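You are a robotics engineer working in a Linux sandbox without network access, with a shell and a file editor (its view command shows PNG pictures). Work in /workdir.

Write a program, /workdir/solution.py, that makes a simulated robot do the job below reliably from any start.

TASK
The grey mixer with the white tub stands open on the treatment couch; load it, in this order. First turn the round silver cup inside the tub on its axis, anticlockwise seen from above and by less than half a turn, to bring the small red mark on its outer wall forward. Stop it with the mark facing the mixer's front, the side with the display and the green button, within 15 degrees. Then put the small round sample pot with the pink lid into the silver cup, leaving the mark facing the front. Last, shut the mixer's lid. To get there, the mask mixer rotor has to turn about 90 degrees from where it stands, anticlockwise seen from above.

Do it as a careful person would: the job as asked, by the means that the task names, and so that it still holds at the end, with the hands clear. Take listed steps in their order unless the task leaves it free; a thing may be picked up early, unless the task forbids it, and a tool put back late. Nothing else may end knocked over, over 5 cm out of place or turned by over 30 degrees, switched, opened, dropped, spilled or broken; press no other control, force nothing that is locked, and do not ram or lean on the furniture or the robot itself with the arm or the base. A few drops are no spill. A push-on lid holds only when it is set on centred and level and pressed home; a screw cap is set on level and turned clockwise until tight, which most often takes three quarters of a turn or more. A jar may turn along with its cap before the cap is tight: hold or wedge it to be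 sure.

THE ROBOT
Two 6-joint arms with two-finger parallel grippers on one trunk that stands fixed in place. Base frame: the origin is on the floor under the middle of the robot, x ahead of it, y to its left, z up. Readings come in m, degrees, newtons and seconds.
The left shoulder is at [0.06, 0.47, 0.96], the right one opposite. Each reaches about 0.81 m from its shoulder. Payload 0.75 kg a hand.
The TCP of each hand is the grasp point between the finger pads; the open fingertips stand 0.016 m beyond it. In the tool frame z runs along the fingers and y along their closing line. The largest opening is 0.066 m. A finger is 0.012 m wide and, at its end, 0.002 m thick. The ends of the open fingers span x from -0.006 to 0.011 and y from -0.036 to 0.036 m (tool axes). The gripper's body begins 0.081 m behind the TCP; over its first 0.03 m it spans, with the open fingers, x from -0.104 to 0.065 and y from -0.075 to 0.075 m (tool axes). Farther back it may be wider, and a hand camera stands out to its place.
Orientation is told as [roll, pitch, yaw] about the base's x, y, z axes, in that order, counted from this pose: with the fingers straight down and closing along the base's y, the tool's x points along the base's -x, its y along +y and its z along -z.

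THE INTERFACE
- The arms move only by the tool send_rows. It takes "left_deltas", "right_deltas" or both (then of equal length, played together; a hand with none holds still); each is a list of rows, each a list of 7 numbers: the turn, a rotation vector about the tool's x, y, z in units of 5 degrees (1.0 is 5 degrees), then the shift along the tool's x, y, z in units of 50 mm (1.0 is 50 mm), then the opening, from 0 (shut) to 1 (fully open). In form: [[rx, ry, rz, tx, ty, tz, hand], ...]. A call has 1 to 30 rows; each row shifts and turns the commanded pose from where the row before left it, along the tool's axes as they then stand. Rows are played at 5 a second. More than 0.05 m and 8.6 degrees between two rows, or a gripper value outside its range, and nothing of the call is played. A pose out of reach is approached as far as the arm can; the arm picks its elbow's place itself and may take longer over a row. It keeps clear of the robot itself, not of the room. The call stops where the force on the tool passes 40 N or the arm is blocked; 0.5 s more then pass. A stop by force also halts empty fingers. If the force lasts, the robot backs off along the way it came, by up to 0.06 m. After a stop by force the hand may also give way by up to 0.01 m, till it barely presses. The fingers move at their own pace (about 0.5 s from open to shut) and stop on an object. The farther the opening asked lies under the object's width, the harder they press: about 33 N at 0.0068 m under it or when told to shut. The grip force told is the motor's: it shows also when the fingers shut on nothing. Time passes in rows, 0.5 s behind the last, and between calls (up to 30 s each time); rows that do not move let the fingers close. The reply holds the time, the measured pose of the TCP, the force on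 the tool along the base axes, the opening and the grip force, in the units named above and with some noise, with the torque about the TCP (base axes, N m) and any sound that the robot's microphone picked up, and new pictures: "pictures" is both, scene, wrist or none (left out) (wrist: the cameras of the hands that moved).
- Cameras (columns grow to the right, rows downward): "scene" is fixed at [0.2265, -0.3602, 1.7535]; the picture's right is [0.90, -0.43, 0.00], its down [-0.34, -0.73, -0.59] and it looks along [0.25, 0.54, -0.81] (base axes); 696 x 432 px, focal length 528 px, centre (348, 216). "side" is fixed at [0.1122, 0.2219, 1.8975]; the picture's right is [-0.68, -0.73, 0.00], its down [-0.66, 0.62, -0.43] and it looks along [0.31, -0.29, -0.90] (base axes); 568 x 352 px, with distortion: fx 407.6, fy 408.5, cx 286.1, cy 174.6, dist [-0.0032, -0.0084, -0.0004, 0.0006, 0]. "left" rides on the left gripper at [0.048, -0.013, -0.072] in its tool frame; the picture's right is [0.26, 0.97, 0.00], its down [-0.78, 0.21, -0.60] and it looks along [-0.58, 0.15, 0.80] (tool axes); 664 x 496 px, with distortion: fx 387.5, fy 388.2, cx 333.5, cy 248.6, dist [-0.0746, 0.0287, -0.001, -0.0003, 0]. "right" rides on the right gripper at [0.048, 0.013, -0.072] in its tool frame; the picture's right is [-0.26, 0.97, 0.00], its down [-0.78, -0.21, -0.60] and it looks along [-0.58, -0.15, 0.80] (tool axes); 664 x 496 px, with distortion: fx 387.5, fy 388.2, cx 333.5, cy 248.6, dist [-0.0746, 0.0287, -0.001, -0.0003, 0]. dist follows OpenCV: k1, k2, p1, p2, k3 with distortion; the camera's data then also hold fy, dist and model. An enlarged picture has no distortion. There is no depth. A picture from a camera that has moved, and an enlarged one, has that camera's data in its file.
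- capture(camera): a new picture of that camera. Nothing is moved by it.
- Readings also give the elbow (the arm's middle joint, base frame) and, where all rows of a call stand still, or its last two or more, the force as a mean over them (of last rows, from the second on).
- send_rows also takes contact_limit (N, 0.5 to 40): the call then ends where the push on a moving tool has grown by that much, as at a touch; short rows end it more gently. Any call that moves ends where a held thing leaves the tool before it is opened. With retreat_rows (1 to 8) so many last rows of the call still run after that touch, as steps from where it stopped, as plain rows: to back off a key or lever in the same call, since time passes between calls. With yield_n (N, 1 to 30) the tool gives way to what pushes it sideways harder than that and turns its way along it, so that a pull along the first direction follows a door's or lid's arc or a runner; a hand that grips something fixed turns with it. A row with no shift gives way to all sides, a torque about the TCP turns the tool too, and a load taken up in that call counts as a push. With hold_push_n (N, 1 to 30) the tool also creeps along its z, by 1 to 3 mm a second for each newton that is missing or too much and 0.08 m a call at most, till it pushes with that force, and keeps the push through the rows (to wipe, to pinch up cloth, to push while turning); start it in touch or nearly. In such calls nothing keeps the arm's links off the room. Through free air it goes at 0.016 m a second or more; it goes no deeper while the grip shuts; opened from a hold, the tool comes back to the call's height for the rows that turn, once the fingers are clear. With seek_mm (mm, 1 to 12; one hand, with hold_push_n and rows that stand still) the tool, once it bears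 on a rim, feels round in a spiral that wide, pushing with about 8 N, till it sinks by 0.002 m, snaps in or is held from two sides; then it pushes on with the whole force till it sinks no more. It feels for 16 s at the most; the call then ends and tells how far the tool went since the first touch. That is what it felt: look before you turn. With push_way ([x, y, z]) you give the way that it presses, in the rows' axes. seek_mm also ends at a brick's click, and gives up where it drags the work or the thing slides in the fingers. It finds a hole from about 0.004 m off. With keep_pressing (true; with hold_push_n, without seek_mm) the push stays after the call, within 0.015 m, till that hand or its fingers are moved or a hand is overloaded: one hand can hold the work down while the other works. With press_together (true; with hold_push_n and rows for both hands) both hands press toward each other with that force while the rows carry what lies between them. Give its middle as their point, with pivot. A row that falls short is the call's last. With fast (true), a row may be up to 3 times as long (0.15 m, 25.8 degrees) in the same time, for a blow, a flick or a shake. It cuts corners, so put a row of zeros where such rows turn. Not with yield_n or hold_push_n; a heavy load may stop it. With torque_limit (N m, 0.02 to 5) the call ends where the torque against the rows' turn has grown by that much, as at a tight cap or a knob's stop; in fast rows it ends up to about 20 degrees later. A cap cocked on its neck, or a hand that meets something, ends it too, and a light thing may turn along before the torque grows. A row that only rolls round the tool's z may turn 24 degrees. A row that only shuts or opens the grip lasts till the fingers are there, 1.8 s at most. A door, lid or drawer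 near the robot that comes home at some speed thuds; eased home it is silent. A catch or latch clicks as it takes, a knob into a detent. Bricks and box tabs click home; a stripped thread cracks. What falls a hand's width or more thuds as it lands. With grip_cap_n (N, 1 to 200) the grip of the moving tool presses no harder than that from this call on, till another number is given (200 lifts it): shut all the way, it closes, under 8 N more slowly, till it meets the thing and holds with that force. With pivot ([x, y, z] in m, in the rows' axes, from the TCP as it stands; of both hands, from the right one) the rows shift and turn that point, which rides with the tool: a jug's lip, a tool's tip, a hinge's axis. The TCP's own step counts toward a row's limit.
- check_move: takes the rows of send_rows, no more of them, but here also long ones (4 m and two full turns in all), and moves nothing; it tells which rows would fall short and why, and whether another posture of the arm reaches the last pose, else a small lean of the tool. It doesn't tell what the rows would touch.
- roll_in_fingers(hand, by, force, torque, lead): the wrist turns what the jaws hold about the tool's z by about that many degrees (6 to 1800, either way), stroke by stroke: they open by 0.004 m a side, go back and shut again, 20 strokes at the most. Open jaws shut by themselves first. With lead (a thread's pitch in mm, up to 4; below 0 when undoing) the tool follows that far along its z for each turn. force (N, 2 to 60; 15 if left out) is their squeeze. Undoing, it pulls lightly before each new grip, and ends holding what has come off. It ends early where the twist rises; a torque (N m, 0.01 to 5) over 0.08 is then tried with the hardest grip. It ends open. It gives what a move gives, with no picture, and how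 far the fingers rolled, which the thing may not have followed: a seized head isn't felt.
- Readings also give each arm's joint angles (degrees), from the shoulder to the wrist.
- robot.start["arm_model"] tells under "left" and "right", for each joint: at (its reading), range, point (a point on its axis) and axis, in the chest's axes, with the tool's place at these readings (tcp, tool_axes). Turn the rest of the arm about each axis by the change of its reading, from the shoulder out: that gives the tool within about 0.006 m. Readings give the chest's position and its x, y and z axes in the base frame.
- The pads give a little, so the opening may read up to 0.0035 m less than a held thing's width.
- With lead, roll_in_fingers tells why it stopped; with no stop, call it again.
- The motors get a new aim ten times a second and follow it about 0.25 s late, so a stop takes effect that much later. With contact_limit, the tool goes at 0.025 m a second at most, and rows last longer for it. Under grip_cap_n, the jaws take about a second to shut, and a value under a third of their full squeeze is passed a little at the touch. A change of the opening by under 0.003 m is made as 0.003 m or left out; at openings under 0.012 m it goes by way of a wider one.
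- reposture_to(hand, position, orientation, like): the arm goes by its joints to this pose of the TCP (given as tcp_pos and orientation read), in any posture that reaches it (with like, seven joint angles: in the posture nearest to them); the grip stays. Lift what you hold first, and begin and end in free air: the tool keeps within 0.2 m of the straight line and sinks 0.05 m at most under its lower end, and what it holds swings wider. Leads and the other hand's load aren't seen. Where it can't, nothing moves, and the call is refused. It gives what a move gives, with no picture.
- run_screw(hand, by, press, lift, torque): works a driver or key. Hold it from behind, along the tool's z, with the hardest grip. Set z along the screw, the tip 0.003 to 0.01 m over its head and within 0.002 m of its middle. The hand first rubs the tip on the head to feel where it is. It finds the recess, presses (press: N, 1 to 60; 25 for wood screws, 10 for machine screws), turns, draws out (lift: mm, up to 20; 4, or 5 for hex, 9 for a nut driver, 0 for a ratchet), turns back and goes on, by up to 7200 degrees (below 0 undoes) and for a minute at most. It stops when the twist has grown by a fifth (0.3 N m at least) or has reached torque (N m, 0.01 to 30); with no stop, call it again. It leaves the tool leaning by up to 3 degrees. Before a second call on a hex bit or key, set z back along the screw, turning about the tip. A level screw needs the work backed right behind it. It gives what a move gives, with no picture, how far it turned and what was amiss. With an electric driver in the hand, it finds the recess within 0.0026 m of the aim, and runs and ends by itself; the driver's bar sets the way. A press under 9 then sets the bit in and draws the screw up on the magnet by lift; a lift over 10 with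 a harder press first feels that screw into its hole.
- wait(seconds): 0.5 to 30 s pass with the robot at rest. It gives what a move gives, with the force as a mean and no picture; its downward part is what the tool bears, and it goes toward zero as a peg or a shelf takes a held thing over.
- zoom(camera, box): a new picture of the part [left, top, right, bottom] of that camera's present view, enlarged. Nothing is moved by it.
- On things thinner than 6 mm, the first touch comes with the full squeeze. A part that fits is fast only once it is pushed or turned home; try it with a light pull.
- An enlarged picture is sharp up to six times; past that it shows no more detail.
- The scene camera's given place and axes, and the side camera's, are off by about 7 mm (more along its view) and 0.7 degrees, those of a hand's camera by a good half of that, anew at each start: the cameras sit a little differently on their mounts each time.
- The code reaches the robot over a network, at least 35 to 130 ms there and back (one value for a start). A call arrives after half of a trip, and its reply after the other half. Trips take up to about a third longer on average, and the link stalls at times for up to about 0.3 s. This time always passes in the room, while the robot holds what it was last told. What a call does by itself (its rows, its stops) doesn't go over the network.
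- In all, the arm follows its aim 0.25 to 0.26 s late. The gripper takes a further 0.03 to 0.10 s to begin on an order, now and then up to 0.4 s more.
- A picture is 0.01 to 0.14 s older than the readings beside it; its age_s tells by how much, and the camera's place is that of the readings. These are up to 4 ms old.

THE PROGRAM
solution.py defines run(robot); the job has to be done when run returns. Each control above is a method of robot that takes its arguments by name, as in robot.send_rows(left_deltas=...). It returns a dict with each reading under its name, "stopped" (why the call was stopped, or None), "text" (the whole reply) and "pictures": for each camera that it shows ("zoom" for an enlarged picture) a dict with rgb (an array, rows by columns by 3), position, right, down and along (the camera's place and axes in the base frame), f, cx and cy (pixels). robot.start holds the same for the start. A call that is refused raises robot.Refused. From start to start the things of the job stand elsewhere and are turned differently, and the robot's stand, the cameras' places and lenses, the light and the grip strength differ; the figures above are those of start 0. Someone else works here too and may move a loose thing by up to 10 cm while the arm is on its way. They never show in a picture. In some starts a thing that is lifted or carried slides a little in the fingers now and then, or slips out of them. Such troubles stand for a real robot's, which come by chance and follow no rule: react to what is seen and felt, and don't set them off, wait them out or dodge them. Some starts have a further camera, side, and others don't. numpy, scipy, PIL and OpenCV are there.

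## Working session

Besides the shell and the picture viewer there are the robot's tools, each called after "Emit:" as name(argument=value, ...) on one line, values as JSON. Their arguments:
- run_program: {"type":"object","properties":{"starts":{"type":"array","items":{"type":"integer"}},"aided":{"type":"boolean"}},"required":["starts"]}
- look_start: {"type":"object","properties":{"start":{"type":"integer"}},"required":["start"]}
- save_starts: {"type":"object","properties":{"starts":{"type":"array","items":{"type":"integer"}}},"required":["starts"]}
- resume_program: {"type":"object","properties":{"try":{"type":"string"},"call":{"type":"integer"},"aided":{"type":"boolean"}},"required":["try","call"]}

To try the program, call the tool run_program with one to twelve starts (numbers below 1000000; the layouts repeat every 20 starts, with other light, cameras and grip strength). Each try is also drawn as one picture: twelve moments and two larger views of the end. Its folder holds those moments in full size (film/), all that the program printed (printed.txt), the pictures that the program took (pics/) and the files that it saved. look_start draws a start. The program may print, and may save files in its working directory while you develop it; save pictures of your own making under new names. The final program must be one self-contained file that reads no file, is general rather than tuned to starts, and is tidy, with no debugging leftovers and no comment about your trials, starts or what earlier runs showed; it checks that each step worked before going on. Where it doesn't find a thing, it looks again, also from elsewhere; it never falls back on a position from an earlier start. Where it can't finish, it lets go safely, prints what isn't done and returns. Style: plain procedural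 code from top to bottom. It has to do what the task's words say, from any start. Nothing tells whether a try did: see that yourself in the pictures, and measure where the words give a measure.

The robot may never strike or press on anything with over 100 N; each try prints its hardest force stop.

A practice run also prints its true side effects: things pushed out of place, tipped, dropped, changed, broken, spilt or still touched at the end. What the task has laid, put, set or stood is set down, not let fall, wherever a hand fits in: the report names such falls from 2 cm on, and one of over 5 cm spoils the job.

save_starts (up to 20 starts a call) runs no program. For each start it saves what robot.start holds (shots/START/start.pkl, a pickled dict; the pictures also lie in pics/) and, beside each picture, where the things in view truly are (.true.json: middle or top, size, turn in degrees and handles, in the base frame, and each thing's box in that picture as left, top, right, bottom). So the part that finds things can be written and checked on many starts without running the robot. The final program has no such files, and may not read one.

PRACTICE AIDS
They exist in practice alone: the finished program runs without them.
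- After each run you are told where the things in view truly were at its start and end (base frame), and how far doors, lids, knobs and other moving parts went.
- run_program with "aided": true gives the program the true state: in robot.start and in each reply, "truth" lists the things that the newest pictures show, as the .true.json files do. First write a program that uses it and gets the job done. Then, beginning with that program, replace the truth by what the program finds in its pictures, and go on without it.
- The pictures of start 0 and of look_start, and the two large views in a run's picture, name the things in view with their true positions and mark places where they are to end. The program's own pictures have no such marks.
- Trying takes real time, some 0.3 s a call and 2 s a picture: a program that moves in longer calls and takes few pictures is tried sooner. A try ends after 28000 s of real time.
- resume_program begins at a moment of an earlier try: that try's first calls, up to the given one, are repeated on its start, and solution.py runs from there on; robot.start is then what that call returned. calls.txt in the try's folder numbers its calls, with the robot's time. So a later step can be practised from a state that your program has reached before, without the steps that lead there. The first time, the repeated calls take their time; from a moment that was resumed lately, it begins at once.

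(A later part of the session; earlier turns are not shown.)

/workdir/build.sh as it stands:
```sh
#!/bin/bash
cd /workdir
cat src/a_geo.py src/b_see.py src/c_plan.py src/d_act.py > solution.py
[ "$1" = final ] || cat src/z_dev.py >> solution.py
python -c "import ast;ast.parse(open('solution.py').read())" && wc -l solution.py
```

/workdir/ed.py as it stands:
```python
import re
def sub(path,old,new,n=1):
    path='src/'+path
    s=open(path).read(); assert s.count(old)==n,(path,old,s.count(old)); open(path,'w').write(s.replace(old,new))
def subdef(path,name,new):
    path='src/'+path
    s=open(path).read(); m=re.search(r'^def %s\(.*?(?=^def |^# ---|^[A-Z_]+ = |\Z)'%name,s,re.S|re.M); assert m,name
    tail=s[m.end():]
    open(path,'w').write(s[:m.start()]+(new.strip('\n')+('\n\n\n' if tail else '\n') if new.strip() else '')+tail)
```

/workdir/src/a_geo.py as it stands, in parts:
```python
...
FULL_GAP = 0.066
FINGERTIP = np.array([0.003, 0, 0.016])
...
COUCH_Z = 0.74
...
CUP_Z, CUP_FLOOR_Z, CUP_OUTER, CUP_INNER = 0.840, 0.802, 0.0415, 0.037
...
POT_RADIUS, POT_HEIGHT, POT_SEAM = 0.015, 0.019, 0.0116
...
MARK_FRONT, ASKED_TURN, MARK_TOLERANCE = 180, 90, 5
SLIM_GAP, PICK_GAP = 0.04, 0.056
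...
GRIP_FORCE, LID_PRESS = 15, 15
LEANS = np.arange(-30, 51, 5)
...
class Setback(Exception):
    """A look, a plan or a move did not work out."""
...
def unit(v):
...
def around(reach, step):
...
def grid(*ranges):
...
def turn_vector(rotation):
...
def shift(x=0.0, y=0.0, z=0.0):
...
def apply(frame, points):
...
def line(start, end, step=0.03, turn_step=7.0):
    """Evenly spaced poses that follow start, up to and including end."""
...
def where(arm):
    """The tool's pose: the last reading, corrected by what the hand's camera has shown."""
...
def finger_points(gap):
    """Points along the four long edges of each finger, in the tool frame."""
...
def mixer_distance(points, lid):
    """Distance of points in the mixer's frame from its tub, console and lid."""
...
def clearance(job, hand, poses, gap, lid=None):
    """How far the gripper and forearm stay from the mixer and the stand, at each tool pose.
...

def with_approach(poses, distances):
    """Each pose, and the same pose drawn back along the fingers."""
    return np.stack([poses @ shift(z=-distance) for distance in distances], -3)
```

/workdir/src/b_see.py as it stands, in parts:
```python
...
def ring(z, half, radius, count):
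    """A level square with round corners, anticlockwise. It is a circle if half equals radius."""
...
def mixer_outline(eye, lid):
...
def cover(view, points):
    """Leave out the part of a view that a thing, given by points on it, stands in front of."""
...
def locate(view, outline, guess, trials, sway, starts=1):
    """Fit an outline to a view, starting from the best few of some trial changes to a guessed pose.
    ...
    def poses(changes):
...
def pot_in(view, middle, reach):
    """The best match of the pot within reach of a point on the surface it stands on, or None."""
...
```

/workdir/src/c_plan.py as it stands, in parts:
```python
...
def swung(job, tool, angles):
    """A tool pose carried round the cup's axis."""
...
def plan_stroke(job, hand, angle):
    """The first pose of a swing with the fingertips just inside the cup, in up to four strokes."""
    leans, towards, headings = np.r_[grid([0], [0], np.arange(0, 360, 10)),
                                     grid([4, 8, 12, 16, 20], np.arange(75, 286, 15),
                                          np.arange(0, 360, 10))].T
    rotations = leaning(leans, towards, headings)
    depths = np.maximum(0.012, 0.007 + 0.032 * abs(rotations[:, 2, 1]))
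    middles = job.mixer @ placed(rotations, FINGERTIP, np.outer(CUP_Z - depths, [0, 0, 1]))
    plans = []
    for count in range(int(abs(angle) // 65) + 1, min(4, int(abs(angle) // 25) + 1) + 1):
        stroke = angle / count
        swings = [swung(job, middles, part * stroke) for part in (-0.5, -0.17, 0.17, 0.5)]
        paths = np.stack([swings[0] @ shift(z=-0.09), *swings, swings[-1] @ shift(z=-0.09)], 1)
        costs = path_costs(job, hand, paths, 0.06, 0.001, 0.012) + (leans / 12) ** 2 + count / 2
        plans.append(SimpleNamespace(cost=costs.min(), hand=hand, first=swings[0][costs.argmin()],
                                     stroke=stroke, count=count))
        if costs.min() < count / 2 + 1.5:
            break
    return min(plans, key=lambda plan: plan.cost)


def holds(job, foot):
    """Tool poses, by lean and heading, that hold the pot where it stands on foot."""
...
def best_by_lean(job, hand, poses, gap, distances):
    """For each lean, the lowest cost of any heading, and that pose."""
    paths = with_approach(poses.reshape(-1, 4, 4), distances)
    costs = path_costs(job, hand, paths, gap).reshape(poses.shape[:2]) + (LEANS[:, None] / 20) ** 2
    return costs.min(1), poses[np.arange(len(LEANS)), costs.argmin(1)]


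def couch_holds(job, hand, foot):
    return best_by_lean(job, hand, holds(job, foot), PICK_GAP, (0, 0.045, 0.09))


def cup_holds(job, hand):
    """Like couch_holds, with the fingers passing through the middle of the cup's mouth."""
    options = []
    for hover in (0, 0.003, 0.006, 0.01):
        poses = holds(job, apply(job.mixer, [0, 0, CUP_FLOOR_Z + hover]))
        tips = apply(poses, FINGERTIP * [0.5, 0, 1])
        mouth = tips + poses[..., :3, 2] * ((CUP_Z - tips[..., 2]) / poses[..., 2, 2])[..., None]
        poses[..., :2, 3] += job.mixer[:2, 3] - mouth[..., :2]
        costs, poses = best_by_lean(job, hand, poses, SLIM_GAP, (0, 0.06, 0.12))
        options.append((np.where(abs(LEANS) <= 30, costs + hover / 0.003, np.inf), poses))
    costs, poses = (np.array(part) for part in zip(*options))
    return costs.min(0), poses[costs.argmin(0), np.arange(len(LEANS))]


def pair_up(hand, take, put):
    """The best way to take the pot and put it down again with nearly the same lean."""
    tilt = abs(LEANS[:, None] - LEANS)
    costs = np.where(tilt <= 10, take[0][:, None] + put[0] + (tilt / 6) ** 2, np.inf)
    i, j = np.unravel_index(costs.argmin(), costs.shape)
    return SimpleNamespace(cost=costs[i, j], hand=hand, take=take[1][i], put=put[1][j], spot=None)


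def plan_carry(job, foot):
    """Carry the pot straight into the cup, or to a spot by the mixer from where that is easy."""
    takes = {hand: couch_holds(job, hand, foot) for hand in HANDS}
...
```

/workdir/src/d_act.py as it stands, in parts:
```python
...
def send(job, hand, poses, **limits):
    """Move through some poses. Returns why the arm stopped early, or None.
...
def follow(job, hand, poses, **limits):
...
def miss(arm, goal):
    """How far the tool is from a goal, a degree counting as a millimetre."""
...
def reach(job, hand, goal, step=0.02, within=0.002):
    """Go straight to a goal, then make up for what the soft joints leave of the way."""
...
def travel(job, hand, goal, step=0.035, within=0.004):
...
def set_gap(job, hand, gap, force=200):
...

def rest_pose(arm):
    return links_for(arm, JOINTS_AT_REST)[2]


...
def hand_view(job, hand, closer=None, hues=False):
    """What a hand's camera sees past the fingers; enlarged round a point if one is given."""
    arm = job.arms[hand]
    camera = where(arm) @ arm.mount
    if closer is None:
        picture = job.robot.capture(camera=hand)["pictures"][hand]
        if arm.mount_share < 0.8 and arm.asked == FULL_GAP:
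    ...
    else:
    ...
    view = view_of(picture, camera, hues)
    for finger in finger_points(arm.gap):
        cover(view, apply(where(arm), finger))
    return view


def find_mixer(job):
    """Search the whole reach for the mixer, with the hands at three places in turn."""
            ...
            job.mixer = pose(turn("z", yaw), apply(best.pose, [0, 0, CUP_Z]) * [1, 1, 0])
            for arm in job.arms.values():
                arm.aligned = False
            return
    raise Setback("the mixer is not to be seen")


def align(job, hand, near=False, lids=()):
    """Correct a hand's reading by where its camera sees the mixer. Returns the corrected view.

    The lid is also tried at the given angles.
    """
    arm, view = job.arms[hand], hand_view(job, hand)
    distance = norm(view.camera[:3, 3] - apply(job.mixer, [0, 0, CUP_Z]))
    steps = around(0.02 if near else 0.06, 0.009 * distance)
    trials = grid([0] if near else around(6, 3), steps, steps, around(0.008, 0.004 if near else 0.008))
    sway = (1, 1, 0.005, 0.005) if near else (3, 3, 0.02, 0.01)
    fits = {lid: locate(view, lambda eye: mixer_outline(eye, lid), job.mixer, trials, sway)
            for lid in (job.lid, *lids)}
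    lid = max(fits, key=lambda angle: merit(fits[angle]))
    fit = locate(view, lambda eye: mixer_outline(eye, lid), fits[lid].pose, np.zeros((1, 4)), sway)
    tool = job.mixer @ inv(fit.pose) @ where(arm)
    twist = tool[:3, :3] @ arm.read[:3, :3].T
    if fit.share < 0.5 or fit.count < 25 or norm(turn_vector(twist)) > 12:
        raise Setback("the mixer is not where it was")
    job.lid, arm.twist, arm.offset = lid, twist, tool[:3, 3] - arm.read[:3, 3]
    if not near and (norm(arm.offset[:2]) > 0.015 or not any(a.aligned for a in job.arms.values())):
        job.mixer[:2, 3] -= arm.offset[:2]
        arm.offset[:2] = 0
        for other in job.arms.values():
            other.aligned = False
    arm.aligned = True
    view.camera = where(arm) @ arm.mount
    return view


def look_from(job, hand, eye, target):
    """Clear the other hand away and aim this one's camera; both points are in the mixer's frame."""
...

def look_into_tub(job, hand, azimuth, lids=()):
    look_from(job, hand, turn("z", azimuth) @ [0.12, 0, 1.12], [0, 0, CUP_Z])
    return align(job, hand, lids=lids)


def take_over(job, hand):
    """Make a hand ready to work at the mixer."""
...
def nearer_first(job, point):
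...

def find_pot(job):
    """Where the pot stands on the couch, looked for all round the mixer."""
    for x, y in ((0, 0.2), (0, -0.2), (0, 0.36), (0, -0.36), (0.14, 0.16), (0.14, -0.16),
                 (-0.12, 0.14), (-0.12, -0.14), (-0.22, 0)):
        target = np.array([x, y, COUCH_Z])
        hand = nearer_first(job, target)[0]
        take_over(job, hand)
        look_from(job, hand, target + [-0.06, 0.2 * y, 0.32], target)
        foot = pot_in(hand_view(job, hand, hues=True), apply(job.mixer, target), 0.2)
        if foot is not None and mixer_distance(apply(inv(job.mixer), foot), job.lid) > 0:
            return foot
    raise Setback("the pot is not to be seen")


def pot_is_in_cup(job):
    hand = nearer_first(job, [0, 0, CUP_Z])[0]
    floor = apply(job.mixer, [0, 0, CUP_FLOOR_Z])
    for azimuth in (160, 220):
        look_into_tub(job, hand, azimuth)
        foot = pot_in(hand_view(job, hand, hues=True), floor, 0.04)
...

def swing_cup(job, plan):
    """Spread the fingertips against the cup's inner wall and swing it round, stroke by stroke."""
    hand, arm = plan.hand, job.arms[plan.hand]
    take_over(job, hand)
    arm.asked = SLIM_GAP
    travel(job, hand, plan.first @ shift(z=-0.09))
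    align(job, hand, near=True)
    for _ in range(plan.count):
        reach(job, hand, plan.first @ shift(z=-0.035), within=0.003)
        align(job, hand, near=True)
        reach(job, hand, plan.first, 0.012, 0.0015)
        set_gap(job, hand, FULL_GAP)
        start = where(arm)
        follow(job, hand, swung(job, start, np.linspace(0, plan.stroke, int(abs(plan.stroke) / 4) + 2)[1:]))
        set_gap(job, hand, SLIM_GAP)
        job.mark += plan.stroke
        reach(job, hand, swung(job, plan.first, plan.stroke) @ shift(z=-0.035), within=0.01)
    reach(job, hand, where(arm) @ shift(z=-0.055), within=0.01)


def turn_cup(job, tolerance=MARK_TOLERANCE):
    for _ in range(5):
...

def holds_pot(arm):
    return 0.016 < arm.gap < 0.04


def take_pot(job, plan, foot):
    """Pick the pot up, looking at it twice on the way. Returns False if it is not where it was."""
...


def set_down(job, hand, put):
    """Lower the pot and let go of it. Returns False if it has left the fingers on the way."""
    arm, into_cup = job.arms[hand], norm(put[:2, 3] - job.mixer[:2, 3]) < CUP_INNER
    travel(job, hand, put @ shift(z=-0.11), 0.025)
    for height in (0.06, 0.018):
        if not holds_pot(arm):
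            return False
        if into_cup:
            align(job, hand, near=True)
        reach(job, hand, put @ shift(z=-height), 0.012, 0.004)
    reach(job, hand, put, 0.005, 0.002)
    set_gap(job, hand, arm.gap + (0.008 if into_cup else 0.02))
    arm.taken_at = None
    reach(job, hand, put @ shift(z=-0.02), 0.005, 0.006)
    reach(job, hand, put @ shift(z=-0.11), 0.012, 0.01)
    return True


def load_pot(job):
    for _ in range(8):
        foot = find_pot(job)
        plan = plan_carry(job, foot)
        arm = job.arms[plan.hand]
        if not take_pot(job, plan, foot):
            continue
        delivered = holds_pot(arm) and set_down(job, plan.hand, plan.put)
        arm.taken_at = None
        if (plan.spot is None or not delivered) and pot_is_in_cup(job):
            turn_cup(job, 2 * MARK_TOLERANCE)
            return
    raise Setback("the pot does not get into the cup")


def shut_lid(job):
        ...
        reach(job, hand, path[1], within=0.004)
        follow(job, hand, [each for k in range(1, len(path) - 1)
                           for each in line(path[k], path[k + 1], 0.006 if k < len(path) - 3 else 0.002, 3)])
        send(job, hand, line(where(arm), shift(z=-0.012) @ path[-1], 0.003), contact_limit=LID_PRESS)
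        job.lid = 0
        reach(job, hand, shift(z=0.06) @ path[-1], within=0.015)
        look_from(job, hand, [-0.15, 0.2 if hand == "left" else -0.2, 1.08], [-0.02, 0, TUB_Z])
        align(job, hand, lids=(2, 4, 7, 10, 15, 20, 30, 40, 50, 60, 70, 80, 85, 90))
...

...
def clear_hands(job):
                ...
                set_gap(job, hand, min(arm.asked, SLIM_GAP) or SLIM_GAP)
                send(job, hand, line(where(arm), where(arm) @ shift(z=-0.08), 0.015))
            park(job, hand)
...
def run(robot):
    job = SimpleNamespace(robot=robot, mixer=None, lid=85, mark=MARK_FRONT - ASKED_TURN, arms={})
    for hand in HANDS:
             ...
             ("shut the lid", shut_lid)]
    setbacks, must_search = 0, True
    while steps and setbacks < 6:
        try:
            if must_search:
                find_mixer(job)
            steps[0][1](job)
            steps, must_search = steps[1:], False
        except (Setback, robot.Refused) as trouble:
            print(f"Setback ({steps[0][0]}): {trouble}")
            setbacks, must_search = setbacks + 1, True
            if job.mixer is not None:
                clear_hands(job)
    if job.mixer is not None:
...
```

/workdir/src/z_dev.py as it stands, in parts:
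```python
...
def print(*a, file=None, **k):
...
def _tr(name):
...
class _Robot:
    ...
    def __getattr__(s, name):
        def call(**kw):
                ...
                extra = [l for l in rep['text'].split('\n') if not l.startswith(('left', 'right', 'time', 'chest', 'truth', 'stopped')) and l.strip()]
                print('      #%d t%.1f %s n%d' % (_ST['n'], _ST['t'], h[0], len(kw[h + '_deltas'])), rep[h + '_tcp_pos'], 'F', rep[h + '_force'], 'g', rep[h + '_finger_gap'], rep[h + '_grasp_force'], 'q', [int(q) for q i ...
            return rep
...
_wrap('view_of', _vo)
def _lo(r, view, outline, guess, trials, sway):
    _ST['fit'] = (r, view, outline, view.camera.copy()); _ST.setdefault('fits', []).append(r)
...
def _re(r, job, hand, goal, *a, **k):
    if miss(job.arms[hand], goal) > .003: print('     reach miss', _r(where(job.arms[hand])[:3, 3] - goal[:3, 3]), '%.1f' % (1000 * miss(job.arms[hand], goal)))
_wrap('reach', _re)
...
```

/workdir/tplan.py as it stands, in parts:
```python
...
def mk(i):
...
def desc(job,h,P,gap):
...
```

```bash
cd /workdir && python - <<'E'
from ed import *
subdef('a_geo.py','with_approach','''
def backed_off(poses, distance):
    """Tool poses taken back from their work: straight up at first, then along the fingers."""
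    rise = min(distance, 0.03)
    return shift(z=rise) @ poses @ shift(z=rise - distance)
''')
sub('c_plan.py',"paths = np.stack([swings[0] @ shift(z=-0.09), *swings, swings[-1] @ shift(z=-0.09)], 1)","paths = np.stack([backed_off(swings[0], 0.09), *swings, backed_off(swings[-1], 0.09)], 1)")
sub('c_plan.py',"paths = with_approach(poses.reshape(-1, 4, 4), distances)","paths = np.stack([backed_off(poses.reshape(-1, 4, 4), each) for each in distances], 1)")
sub('c_plan.py',"(0, 0.045, 0.09)","(0, 0.03, 0.06, 0.09)")
sub('c_plan.py',"(0, 0.06, 0.12)","(0, 0.03, 0.07, 0.11)")
sub('c_plan.py',"for hover in (0, 0.003, 0.006, 0.01):","for hover in (0, 0.003, 0.006, 0.01, 0.014):")
subdef('c_plan.py','pair_up','''
def pair_up(hand, take, put):
    """The best way to take the pot and put it down again. A change of lean tilts it a little."""
    tilt = abs(LEANS[:, None] - LEANS)
    costs = np.where(tilt <= 20, take[0][:, None] + put[0] + (tilt / 6) ** 2, np.inf)
    i, j = np.unravel_index(costs.argmin(), costs.shape)
    raised = shift(z=0.01 * np.sin(np.radians(tilt[i, j])))
    return SimpleNamespace(cost=costs[i, j], hand=hand, take=take[1][i], put=raised @ put[1][j],
                           spot=None)
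''')
sub('d_act.py','''    for finger in finger_points(arm.gap):
        cover(view, apply(where(arm), finger))
''','''    for finger in finger_points(arm.gap):
        cover(view, apply(where(arm), finger))
    if holds_pot(arm):
        cover(view, apply(where(arm) @ shift(x=FINGERTIP[0]),
                          ring(0.008, POT_RADIUS + 0.003, POT_RADIUS + 0.003, 12)[:, 0]))
''')
subdef('d_act.py','holds_pot','')
sub('d_act.py','''def rest_pose(arm):''','''def holds_pot(arm):
    return arm.asked == 0 and 0.016 < arm.gap < 0.04


def rest_pose(arm):''')
subdef('d_act.py','align','''
def align(job, hand, near=False, lids=()):
    """Correct a hand's reading by where its camera sees the mixer.

    The lid is also tried at the given angles.
    """
    arm, view = job.arms[hand], hand_view(job, hand)
    distance = norm(view.camera[:3, 3] - apply(job.mixer, [0, 0, CUP_Z]))
    steps = around(0.02 if near else 0.06, 0.009 * distance)
    trials = grid([0] if near else around(6, 3), steps, steps, around(0.008, 0.002 if near else 0.008))
    sway = (1, 1, 0.005, 0.005) if near else (3, 3, 0.02, 0.01)
    fits = {lid: locate(view, lambda eye: mixer_outline(eye, lid), job.mixer, trials, sway,
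                        8 if lids else 30) for lid in (job.lid, *lids)}
    lid = max(fits, key=lambda angle: fits[angle].share)
    fit = locate(view, lambda eye: mixer_outline(eye, lid), fits[lid].pose, np.zeros((1, 4)), sway)
    tool = job.mixer @ inv(fit.pose) @ where(arm)
    twist = tool[:3, :3] @ arm.read[:3, :3].T
    if fit.share < 0.5 or fit.count < 25 or norm(turn_vector(twist)) > 12:
        job.mixer_found = False
        raise Setback("the mixer is not where it was")
    job.lid, arm.twist, arm.offset = lid, twist, tool[:3, 3] - arm.read[:3, 3]
    if not near and (norm(arm.offset[:2]) > 0.015 or not any(a.aligned for a in job.arms.values())):
        job.mixer[:2, 3] -= arm.offset[:2]
        arm.offset[:2] = 0
        for other in job.arms.values():
            other.aligned = False
    arm.aligned = True
''')
sub('d_act.py','''    return align(job, hand, lids=lids)''','''    align(job, hand)''')
sub('d_act.py',"def look_into_tub(job, hand, azimuth, lids=()):","def look_into_tub(job, hand, azimuth):")
sub('d_act.py','''            for arm in job.arms.values():
                arm.aligned = False
            return
''','''            job.mixer_found = True
            return
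''')
subdef('d_act.py','find_pot','''
def find_pot(job):
    """Where the pot stands on the couch, looked for all round the mixer, nearest its last place first."""
    places = [(0, 0.2), (-0.03, 0.13), (0.03, 0.3), (0, -0.2), (0.14, 0.16), (0, 0.42), (-0.03, -0.13),
              (0, -0.36), (0.14, -0.16), (0.2, 0), (-0.2, 0)]
    targets = [np.array([x, y, COUCH_Z]) for x, y in places]
    if job.pot is not None:
        last = apply(inv(job.mixer), job.pot)
        targets = [last, *sorted(targets, key=lambda target: norm(target - last))]
    for target in targets:
        hand = nearer_first(job, target)[0]
        take_over(job, hand)
        look_from(job, hand, target + [-0.06, 0.2 * target[1], 0.32], target)
        foot = pot_in(hand_view(job, hand, hues=True), apply(job.mixer, target), 0.2)
        if foot is not None and mixer_distance(apply(inv(job.mixer), foot), job.lid) > 0:
            job.pot = foot
            return foot
    raise Setback("the pot is not to be seen")
''')
subdef('d_act.py','swing_cup','''
def swing_cup(job, plan):
    """Spread the fingertips against the cup's inner wall and swing it round, stroke by stroke."""
    hand, arm = plan.hand, job.arms[plan.hand]
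    take_over(job, hand)
    arm.asked = SLIM_GAP
    travel(job, hand, backed_off(plan.first, 0.09))
    align(job, hand, near=True)
    for _ in range(plan.count):
        reach(job, hand, backed_off(plan.first, 0.03), within=0.003)
        align(job, hand, near=True)
        reach(job, hand, plan.first, 0.01, 0.002)
        set_gap(job, hand, FULL_GAP)
        angles = np.linspace(0, plan.stroke, int(abs(plan.stroke) / 4) + 2)
        follow(job, hand, swung(job, where(arm), angles[1:]))
        set_gap(job, hand, 0.03)
        job.mark += plan.stroke
        reach(job, hand, backed_off(swung(job, plan.first, plan.stroke), 0.03), 0.01, 0.01)
        arm.asked = SLIM_GAP
    reach(job, hand, where(arm) @ shift(z=-0.06), within=0.01)
''')
subdef('d_act.py','take_pot','''
def take_pot(job, plan):
    """Pick the pot up, looking at it twice on the way. Returns whether it is in the fingers."""
    hand, arm = plan.hand, job.arms[plan.hand]
    take_over(job, hand)
    arm.asked = PICK_GAP
    travel(job, hand, backed_off(plan.take, 0.09))
    grasp, planned = plan.take, job.pot
    for height in (0.03, 0):
        seen = pot_in(hand_view(job, hand, hues=True), job.pot, 0.04)
        if seen is None:
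            return False
        job.pot, grasp = seen, shift(*(seen - planned)) @ plan.take
        if norm(seen - planned) > 0.02 and clearance(job, hand, grasp[None], PICK_GAP)[0] < 0.01:
            return False
        reach(job, hand, backed_off(grasp, height), 0.012, 0.002)
    set_gap(job, hand, 0, GRIP_FORCE)
    arm.taken_at = grasp
    job.pot_carried = holds_pot(arm)
    follow(job, hand, line(where(arm), backed_off(grasp, 0.03), 0.012))
    reach(job, hand, backed_off(grasp, 0.09), 0.012, 0.01)
    return holds_pot(arm)
''')
subdef('d_act.py','set_down','''
def set_down(job, hand, put):
    """Lower the pot onto the couch or into the cup, and let go of it."""
    arm, into_cup = job.arms[hand], norm(put[:2, 3] - job.mixer[:2, 3]) < CUP_INNER
    travel(job, hand, backed_off(put, 0.11), 0.025)
    for height in (0.06, 0.03):
        if not holds_pot(arm):
            raise Setback("the pot has slipped out of the fingers")
        if into_cup:
            align(job, hand, near=True)
        reach(job, hand, backed_off(put, height), 0.012, 0.004)
    reach(job, hand, put, 0.005, 0.0025)
    set_gap(job, hand, arm.gap + (0.008 if into_cup else 0.02))
    arm.taken_at = None
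    if not into_cup:
        job.pot, job.pot_carried = np.r_[put[:2, 3], COUCH_Z], False
    reach(job, hand, backed_off(put, 0.03), 0.006, 0.01)
    reach(job, hand, backed_off(put, 0.11), 0.015, 0.01)
''')
subdef('d_act.py','load_pot','''
def load_pot(job):
    for _ in range(8):
        if job.pot_carried and pot_is_in_cup(job):
            turn_cup(job, 2 * MARK_TOLERANCE)
            return
        plan = plan_carry(job, find_pot(job))
        job.pot_carried = False
        if take_pot(job, plan):
            set_down(job, plan.hand, plan.put)
    raise Setback("the pot does not get into the cup")
''')
sub('d_act.py','''        follow(job, hand, [each for k in range(1, len(path) - 1)
                           for each in line(path[k], path[k + 1], 0.006 if k < len(path) - 3 else 0.002, 3)])
        send(job, hand, line(where(arm), shift(z=-0.012) @ path[-1], 0.003), contact_limit=LID_PRESS)
        job.lid = 0
        reach(job, hand, shift(z=0.06) @ path[-1], within=0.015)
''','''        steps = np.interp(np.arange(len(path)), [len(path) - 4, len(path) - 2], [0.006, 0.0013])
        if not send(job, hand, [each for k in range(1, len(path) - 1)
                                for each in line(path[k], path[k + 1], steps[k], 3)]):
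            send(job, hand, line(where(arm), shift(z=-0.012) @ path[-1], 0.003), contact_limit=LID_PRESS)
        job.lid = 0
        reach(job, hand, backed_off(where(arm), 0.07), within=0.015)
''')
sub('d_act.py',"SimpleNamespace(robot=robot, mixer=None, lid=85, mark=MARK_FRONT - ASKED_TURN, arms={})","SimpleNamespace(robot=robot, arms={}, mixer=None, mixer_found=False, lid=85,\n                          mark=MARK_FRONT - ASKED_TURN, pot=None, pot_carried=False)")
sub('d_act.py','''    setbacks, must_search = 0, True
    while steps and setbacks < 6:
        try:
            if must_search:
                find_mixer(job)
            steps[0][1](job)
            steps, must_search = steps[1:], False
        except (Setback, robot.Refused) as trouble:
            print(f"Setback ({steps[0][0]}): {trouble}")
            setbacks, must_search = setbacks + 1, True
            if job.mixer is not None:
''','''    setbacks = 0
    while steps and setbacks < 6:
        try:
            if not job.mixer_found:
                find_mixer(job)
            steps[0][1](job)
            steps = steps[1:]
        except (Setback, robot.Refused) as trouble:
            print(f"Setback ({steps[0][0]}): {trouble}")
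            setbacks += 1
            if job.mixer is not None:
''')
sub('d_act.py','''            arm.taken_at = None
            if arm.read[2, 3] < 0.91:''','''            arm.taken_at, arm.aligned = None, False
            if arm.read[2, 3] < 0.91:''')
sub('d_act.py',"line(where(arm), where(arm) @ shift(z=-0.08), 0.015)","line(where(arm), backed_off(where(arm), 0.08), 0.015)")
sub('z_dev.py',"def _lo(r, view, outline, guess, trials, sway):","def _lo(r, view, outline, guess, trials, sway, starts=1):")
sub('z_dev.py',"'R', _tr('mask mixer rotor').get('now'),","'R', _tr('mask mixer rotor').get('now'), 'L', _tr('mask mixer lid').get('now'), 'P', _tr('sample pot of cream').get('centre'),")
sub('z_dev.py',"miss(job.arms[hand], goal) > .003","miss(job.arms[hand], goal) > .007")
E
./build.sh; OMP_NUM_THREADS=1 python tplan.py 0 1 5 9 10 > /tmp/p1.txt & OMP_NUM_THREADS=1 python tplan.py 11 12 13 14 2 > /tmp/p2.txt; wait; cat /tmp/p1.txt /tmp/p2.txt | cut -c1-150 | tail -n +3
```

```text
1226 solution.py
0 turn r 1.8 2 lean  4@ 156 hd 146 cl  7 b 58 r -99 z0.844 | lid r [3.5, 1.4] lean 55@ 270 hd   0 cl 61 b 61
      l 10.8 lean  0@ 180 hd   0 cl122 b 62 r -34 -> lean  0@ 180 hd   0 cl 34 b 71 r -51 z0.763 [-0.07  0.19] 6.0s
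      r 6.1 lean 15@ 230 hd 230 cl 22 b 31 r-166 -> lean 10@ 170 hd 170 cl  9 b 63 r-118 z0.826 None 9.5s
1 turn l 7.9 4 lean 12@ 108 hd 248 cl  4 b 46 r  15 z0.844 | lid l [0.8, inf] lean 45@  75 hd 294 cl 66 b 83
      l 7.3 lean 20@ 100 hd 100 cl  9 b 99 r 152 -> lean 15@ 120 hd 120 cl  9 b 48 r 140 z0.829 None 5.7s
5 turn r 6.2 4 lean 12@ 183 hd 158 cl  7 b 38 r-108 z0.843 | lid r [4.1, 2.6] lean 75@ 260 hd 350 cl 64 b 61
      l 18.6 lean 30@  60 hd  60 cl 35 b 49 r -77 -> lean 30@ 100 hd 100 cl  6 b 25 r-139 z0.839 None 4.1s
9 turn r 8.6 4 lean 20@ 168 hd 348 cl  2 b 42 r  13 z0.844 | lid l [1.4, inf] lean 45@  75 hd 294 cl 66 b 54
      r 11.5 lean 25@ 140 hd 140 cl 19 b 29 r-114 -> lean 20@ 190 hd 190 cl 12 b 41 r 164 z0.836 None 4.1s
10 turn l 1.8 2 lean  4@ 156 hd 166 cl  8 b110 r 109 z0.844 | lid l [0.9, inf] lean 45@  75 hd 323 cl 65 b116
      l 7.9 lean 20@  60 hd  60 cl  7 b144 r -41 -> lean 15@ 120 hd 120 cl  9 b119 r 148 z0.829 None 5.8s
11 turn r 1.8 2 lean  4@ 156 hd 146 cl  7 b 58 r -99 z0.844 | lid r [3.5, 1.4] lean 55@ 270 hd   0 cl 61 b 61
      l 12.6 lean 25@ 110 hd 110 cl 14 b 80 r-148 -> lean 25@  20 hd  20 cl 46 b 59 r -52 z0.763 [-0.07  0.19] 5.8s
      r 6.1 lean 15@ 230 hd 230 cl 22 b 31 r-166 -> lean 10@ 170 hd 170 cl  9 b 63 r-118 z0.826 None 9.3s
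12 turn r 6.2 4 lean 12@ 183 hd 158 cl  7 b 38 r-108 z0.843 | lid r [4.1, 2.6] lean 75@ 260 hd 350 cl 64 b 61
      l 18.6 lean 30@  80 hd  80 cl168 b 53 r -79 -> lean 30@ 100 hd 100 cl  6 b 25 r-139 z0.839 None 4.4s
13 turn r 3.0 4 lean  8@ 183 hd 158 cl  9 b 49 r-106 z0.843 | lid r [2.1, 1.5] lean 65@ 270 hd   0 cl 63 b 61
      l 9.7 lean 20@  60 hd  60 cl161 b 57 r -70 -> lean 20@ 140 hd 140 cl  7 b 32 r 163 z0.831 None 7.6s
14 turn r 1.8 2 lean  4@ 156 hd 146 cl  7 b 56 r-107 z0.844 | lid r [inf, 1.6] lean 75@ 270 hd   0 cl 65 b 56
      l 8.9 lean  5@ 180 hd   0 cl124 b 58 r -42 -> lean  5@ 140 hd 320 cl 28 b 51 r -11 z0.764 [-0.07  0.19] 4.7s
      r 4.1 lean 15@ 220 hd 220 cl 20 b 40 r-161 -> lean 10@ 170 hd 170 cl  9 b 63 r-126 z0.826 None 5.9s
2 turn r 1.8 2 lean  4@ 156 hd 146 cl  7 b 81 r -98 z0.844 | lid r [3.3, 0.8] lean 45@ 285 hd  15 cl 62 b 62
      r 4.3 lean 15@ 230 hd 230 cl 19 b 39 r-169 -> lean 10@ 170 hd 170 cl  9 b 85 r-116 z0.826 None 4.4s
```

```bash
cd /workdir && python - <<'E'
from ed import *
subdef('c_plan.py','cup_holds','''
def cup_holds(job, hand):
    """Like couch_holds, with the fingers passing through the middle of the cup's mouth.

    An arm at the end of its reach may stop a little above the floor and short of the middle.
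    """
    options = []
    for hover, short in ((0, 0), (0.003, 0), (0.006, 0), (0.01, 0.005), (0.014, 0.008), (0.017, 0.01)):
        poses = holds(job, apply(job.mixer, [0, 0, CUP_FLOOR_Z + hover]))
        tips = apply(poses, FINGERTIP * [0.5, 0, 1])
        mouth = tips + poses[..., :3, 2] * ((CUP_Z - tips[..., 2]) / poses[..., 2, 2])[..., None]
        aim = job.mixer[:2, 3] + short * unit(job.arms[hand].shoulder[:2] - job.mixer[:2, 3])
        poses[..., :2, 3] += aim - mouth[..., :2]
        costs, poses = best_by_lean(job, hand, poses, SLIM_GAP, (0, 0.03, 0.07, 0.11))
        options.append((np.where(abs(LEANS) <= 35, costs + hover / 0.003, np.inf), poses))
    costs, poses = (np.array(part) for part in zip(*options))
    return costs.min(0), poses[costs.argmin(0), np.arange(len(LEANS))]
''')
E
cat > t_5.py <<'E'
from tplan import *
np.set_printoptions(precision=0,suppress=True,linewidth=170)
for i in (5,):
    s,job,foot=mk(i)
    for d in (0,.008,.016,.024):
        job.arms['left'].offset=np.array([-.64,.77,0])*d
        c,P=cup_holds(job,'left');print(d,c[8:14],desc(job,'left',P[c.argmin()],.04))
E
OMP_NUM_THREADS=1 python t_5.py; ./build.sh
```

```text
0 [inf inf inf 16. inf inf] lean 25@ 110 hd 110 cl  5 b 22 r-154 z0.835
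0.008 [inf inf inf inf inf inf] lean 30@ 180 hd   0 cl -5 b  0 r -59 z0.828
0.016 [inf inf inf inf inf inf] lean 30@ 180 hd   0 cl -5 b  0 r -59 z0.828
0.024 [inf inf inf inf inf inf] lean 30@ 180 hd   0 cl -5 b  0 r -59 z0.828
1230 solution.py
```

Emit:
run_program(starts=[5,3,4,6,7,11,13,19], aided=true)

```text
start 5: the program ran to its end; ended at 189 s after 93 calls; force stops 0; side effects: none; picture: runs/010_start5/film.png
truly, at the start (base frame, m): mask mixer rotor middle [0.49, -0.05, 0.813], turned to 180.0 degrees (shut 0.0, open 360.0); sample pot of cream middle [0.475, 0.09, 0.749], turned 26.0 degrees; mask mixer rotor cup top [0.49, -0.05, 0.802], turned 90.0 degrees; mask mixer lid middle [0.568, -0.05, 0.98], turned to 85.0 degrees (shut 0.0, open 100.0); mask mixer start button middle [0.364, -0.098, 0.785], slid to -0.0 (shut 0.0, open 0.003)
truly, at the end (base frame, m): mask mixer rotor middle [0.491, -0.051, 0.813], turned to 273.3 degrees (shut 0.0, open 360.0); sample pot of cream middle [0.475, 0.09, 0.749], turned 26.0 degrees; mask mixer rotor cup top [0.491, -0.051, 0.802], turned -178.0 degrees; mask mixer lid middle [0.569, -0.052, 0.98], turned to 85.0 degrees (shut 0.0, open 100.0)
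truly, parts that move: mask mixer rotor turns from 0 (shut) to 360 (open) degrees: 180 at the start, 180 to 273.3 on the way, 273.3 at the end; mask mixer lid turns from 0 (shut) to 100 (open) degrees: 85 at the start, 85 to 85 on the way, 85 at the end; mask mixer start button slides from 0 (shut) to 3 (open) mm: -0 at the start, -0 to -0 on the way, -0 at the end
Setback (put the sample pot into the cup): no way to carry the pot from where it lies
Setback (put the sample pot into the cup): no way to carry the pot from where it lies
Setback (put the sample pot into the cup): no way to carry the pot from where it lies
Setback (put the sample pot into the cup): no way to carry the pot from where it lies
Setback (put the sample pot into the cup): no way to carry the pot from where it lies
Setback (put the sample pot into the cup): no way to carry the pot from where it lies
Not done: put the sample pot into the cup; shut the lid
END t=189 calls=93 cpu=34

start 3: the program ran to its end; ended at 189 s after 94 calls; force stops 0; side effects: none; picture: runs/010_start3/film.png
truly, at the start (base frame, m): mask mixer rotor middle [0.44, -0.15, 0.813], turned to 180.0 degrees (shut 0.0, open 360.0); sample pot of cream middle [0.356, 0.058, 0.749], turned -121.0 degrees; mask mixer rotor cup top [0.44, -0.15, 0.802], turned 90.0 degrees; mask mixer lid middle [0.518, -0.15, 0.98], turned to 85.0 degrees (shut 0.0, open 100.0); mask mixer start button middle [0.314, -0.198, 0.785], slid to -0.0 (shut 0.0, open 0.003); mask mixer middle [0.412, -0.15, 0.815], turned -90.0 degrees
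truly, at the end (base frame, m): mask mixer rotor middle [0.44, -0.15, 0.813], turned to 268.5 degrees (shut 0.0, open 360.0); sample pot of cream middle [0.446, -0.157, 0.812], turned 145.0 degrees; mask mixer rotor cup top [0.44, -0.15, 0.802], turned 178.0 degrees; mask mixer lid middle [0.438, -0.15, 0.898], turned to -0.0 degrees (shut 0.0, open 100.0)
truly, parts that move: mask mixer rotor turns from 0 (shut) to 360 (open) degrees: 180 at the start, 180 to 272.1 on the way, 268.5 at the end; mask mixer lid turns from 0 (shut) to 100 (open) degrees: 85 at the start, -0 to 85 on the way, -0 at the end; mask mixer start button slides from 0 (shut) to 3 (open) mm: -0 at the start, -0 to -0 on the way, -0 at the end
Done.
END t=189 calls=94 cpu=23

start 4: the program ran to its end; ended at 229 s after 120 calls; force stops 0; side effects: none; picture: runs/010_start4/film.png
truly, at the start (base frame, m): mask mixer rotor middle [0.44, -0.15, 0.813], turned to 180.0 degrees (shut 0.0, open 360.0); sample pot of cream middle [0.459, 0.116, 0.749], turned -57.0 degrees; mask mixer rotor cup top [0.44, -0.15, 0.802], turned 90.0 degrees; mask mixer lid middle [0.518, -0.15, 0.98], turned to 85.0 degrees (shut 0.0, open 100.0); mask mixer start button middle [0.314, -0.198, 0.785], slid to -0.0 (shut 0.0, open 0.003); mask mixer middle [0.413, -0.15, 0.815], turned -90.0 degrees
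truly, at the end (base frame, m): mask mixer rotor middle [0.44, -0.15, 0.813], turned to 275.5 degrees (shut 0.0, open 360.0); sample pot of cream middle [0.443, -0.156, 0.812], turned -149.0 degrees; mask mixer rotor cup top [0.44, -0.15, 0.802], turned -174.0 degrees; mask mixer lid middle [0.438, -0.15, 0.898], turned to -0.0 degrees (shut 0.0, open 100.0)
truly, parts that move: mask mixer rotor turns from 0 (shut) to 360 (open) degrees: 180 at the start, 180 to 275.5 on the way, 275.5 at the end; mask mixer lid turns from 0 (shut) to 100 (open) degrees: 85 at the start, -0 to 85.1 on the way, -0 at the end; mask mixer start button slides from 0 (shut) to 3 (open) mm: -0 at the start, -0 to -0 on the way, -0 at the end
Setback (shut the lid): the mixer is not where it was
Done.
END t=229 calls=120 cpu=39

start 6: the program ran to its end; ended at 182 s after 93 calls; force stops 0; side effects: none; picture: runs/010_start6/film.png
truly, at the start (base frame, m): mask mixer rotor middle [0.44, -0.1, 0.813], turned to 180.0 degrees (shut 0.0, open 360.0); sample pot of cream middle [0.412, 0.104, 0.749], turned -5.0 degrees; mask mixer rotor cup top [0.44, -0.1, 0.802], turned 90.0 degrees; mask mixer lid middle [0.518, -0.1, 0.98], turned to 85.0 degrees (shut 0.0, open 100.0); mask mixer start button middle [0.314, -0.148, 0.785], slid to -0.0 (shut 0.0, open 0.003); mask mixer middle [0.412, -0.1, 0.815], turned -90.0 degrees
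truly, at the end (base frame, m): mask mixer rotor middle [0.44, -0.1, 0.813], turned to 269.9 degrees (shut 0.0, open 360.0); sample pot of cream middle [0.449, -0.105, 0.812], turned -76.0 degrees; mask mixer rotor cup top [0.44, -0.1, 0.802], turned 180.0 degrees; mask mixer lid middle [0.438, -0.1, 0.898], turned to -0.0 degrees (shut 0.0, open 100.0)
truly, parts that move: mask mixer rotor turns from 0 (shut) to 360 (open) degrees: 180 at the start, 180 to 269.9 on the way, 269.9 at the end; mask mixer lid turns from 0 (shut) to 100 (open) degrees: 85 at the start, -0 to 85 on the way, -0 at the end; mask mixer start button slides from 0 (shut) to 3 (open) mm: -0 at the start, -0 to -0 on the way, -0 at the end
Done.
END t=182 calls=93 cpu=24

start 7: the program ran to its end; ended at 333 s after 168 calls; force stops 1, the hardest at 40 N; side effects: none; picture: runs/010_start7/film.png
truly, at the start (base frame, m): mask mixer rotor middle [0.39, -0.15, 0.813], turned to 180.0 degrees (shut 0.0, open 360.0); sample pot of cream middle [0.409, 0.12, 0.749], turned -76.0 degrees; mask mixer rotor cup top [0.39, -0.15, 0.802], turned 90.0 degrees; mask mixer lid middle [0.468, -0.15, 0.98], turned to 85.0 degrees (shut 0.0, open 100.0); mask mixer start button middle [0.264, -0.198, 0.785], slid to -0.0 (shut 0.0, open 0.003); mask mixer middle [0.363, -0.15, 0.815], turned -90.0 degrees
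truly, at the end (base frame, m): mask mixer rotor middle [0.39, -0.15, 0.813], turned to 267.9 degrees (shut 0.0, open 360.0); sample pot of cream middle [0.393, -0.153, 0.812], turned 66.0 degrees; mask mixer rotor cup top [0.39, -0.15, 0.802], turned 178.0 degrees; mask mixer lid middle [0.388, -0.15, 0.898], turned to -0.0 degrees (shut 0.0, open 100.0)
truly, parts that move: mask mixer rotor turns from 0 (shut) to 360 (open) degrees: 180 at the start, 180 to 268.8 on the way, 267.9 at the end; mask mixer lid turns from 0 (shut) to 100 (open) degrees: 85 at the start, -0 to 85 on the way, -0 at the end; mask mixer start button slides from 0 (shut) to 3 (open) mm: -0 at the start, -0 to -0 on the way, -0 at the end
Setback (put the sample pot into the cup): the left hand was stopped: stopped in row 1 (left hand): the force on the tool passed its limit at 40 N (the readings are from after the stop); the commanded pose is now the measured one
Done.
END t=333 calls=168 cpu=41

start 11: the program ran to its end; ended at 215 s after 112 calls; force stops 0; side effects: none; picture: runs/010_start11/film.png
truly, at the start (base frame, m): mask mixer rotor middle [0.44, -0.1, 0.813], turned to 180.0 degrees (shut 0.0, open 360.0); sample pot of cream middle [0.372, 0.014, 0.749], turned 10.0 degrees; mask mixer rotor cup top [0.44, -0.1, 0.802], turned 90.0 degrees; mask mixer lid middle [0.518, -0.1, 0.98], turned to 85.0 degrees (shut 0.0, open 100.0); mask mixer start button middle [0.314, -0.148, 0.785], slid to -0.0 (shut 0.0, open 0.003); mask mixer middle [0.412, -0.1, 0.815], turned -90.0 degrees
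truly, at the end (base frame, m): mask mixer rotor middle [0.44, -0.1, 0.813], turned to 266.6 degrees (shut 0.0, open 360.0); sample pot of cream middle [0.448, -0.101, 0.812], turned -133.0 degrees; mask mixer rotor cup top [0.44, -0.1, 0.802], turned 177.0 degrees; mask mixer lid middle [0.438, -0.1, 0.898], turned to -0.0 degrees (shut 0.0, open 100.0)
truly, parts that move: mask mixer rotor turns from 0 (shut) to 360 (open) degrees: 180 at the start, 179.5 to 269.4 on the way, 266.6 at the end; mask mixer lid turns from 0 (shut) to 100 (open) degrees: 85 at the start, -0 to 85 on the way, -0 at the end; mask mixer start button slides from 0 (shut) to 3 (open) mm: -0 at the start, -0 to -0 on the way, -0 at the end
Done.
END t=215 calls=112 cpu=27

start 13: the program ran to its end; ended at 240 s after 124 calls; force stops 1, the hardest at 40 N; side effects: none; picture: runs/010_start13/film.png
truly, at the start (base frame, m): mask mixer rotor middle [0.44, -0.05, 0.813], turned to 180.0 degrees (shut 0.0, open 360.0); sample pot of cream middle [0.523, 0.227, 0.749], turned -3.0 degrees; mask mixer rotor cup top [0.44, -0.05, 0.802], turned 90.0 degrees; mask mixer lid middle [0.518, -0.05, 0.98], turned to 85.0 degrees (shut 0.0, open 100.0)
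truly, at the end (base frame, m): mask mixer rotor middle [0.441, -0.051, 0.813], turned to 271.6 degrees (shut 0.0, open 360.0); sample pot of cream middle [0.452, -0.061, 0.812], turned 76.0 degrees; mask mixer rotor cup top [0.441, -0.051, 0.802], turned -179.0 degrees; mask mixer lid middle [0.438, -0.051, 0.898], turned to -0.0 degrees (shut 0.0, open 100.0)
truly, parts that move: mask mixer rotor turns from 0 (shut) to 360 (open) degrees: 180 at the start, 180 to 271.6 on the way, 271.6 at the end; mask mixer lid turns from 0 (shut) to 100 (open) degrees: 85 at the start, -0 to 85 on the way, -0 at the end; mask mixer start button slides from 0 (shut) to 3 (open) mm: -0 at the start, -0 to -0 on the way, -0 at the end
Setback (turn the cup's mark to the front): the right hand was stopped: stopped in row 1 (right hand): the force on the tool passed its limit at 40 N (the readings are from after the stop); the commanded pose is now the measured one
Done.
END t=240 calls=124 cpu=30

start 19: the program ran to its end; ended at 170 s after 88 calls; force stops 0; side effects: none; picture: runs/010_start19/film.png
truly, at the start (base frame, m): mask mixer rotor middle [0.39, -0.15, 0.813], turned to 180.0 degrees (shut 0.0, open 360.0); sample pot of cream middle [0.303, 0.002, 0.749], turned 7.0 degrees; mask mixer rotor cup top [0.39, -0.15, 0.802], turned 90.0 degrees; mask mixer lid middle [0.468, -0.15, 0.98], turned to 85.0 degrees (shut 0.0, open 100.0); mask mixer start button middle [0.264, -0.198, 0.785], slid to -0.0 (shut 0.0, open 0.003)
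truly, at the end (base frame, m): mask mixer rotor middle [0.39, -0.15, 0.813], turned to 265.3 degrees (shut 0.0, open 360.0); sample pot of cream middle [0.393, -0.153, 0.812], turned 31.0 degrees; mask mixer rotor cup top [0.39, -0.15, 0.802], turned 175.0 degrees; mask mixer lid middle [0.388, -0.15, 0.898], turned to -0.0 degrees (shut 0.0, open 100.0)
truly, parts that move: mask mixer rotor turns from 0 (shut) to 360 (open) degrees: 180 at the start, 180 to 269.7 on the way, 265.3 at the end; mask mixer lid turns from 0 (shut) to 100 (open) degrees: 85 at the start, -0 to 85 on the way, -0 at the end; mask mixer start button slides from 0 (shut) to 3 (open) mm: -0 at the start, -0 to -0 on the way, -0 at the end
Done.
END t=170 calls=88 cpu=23
```

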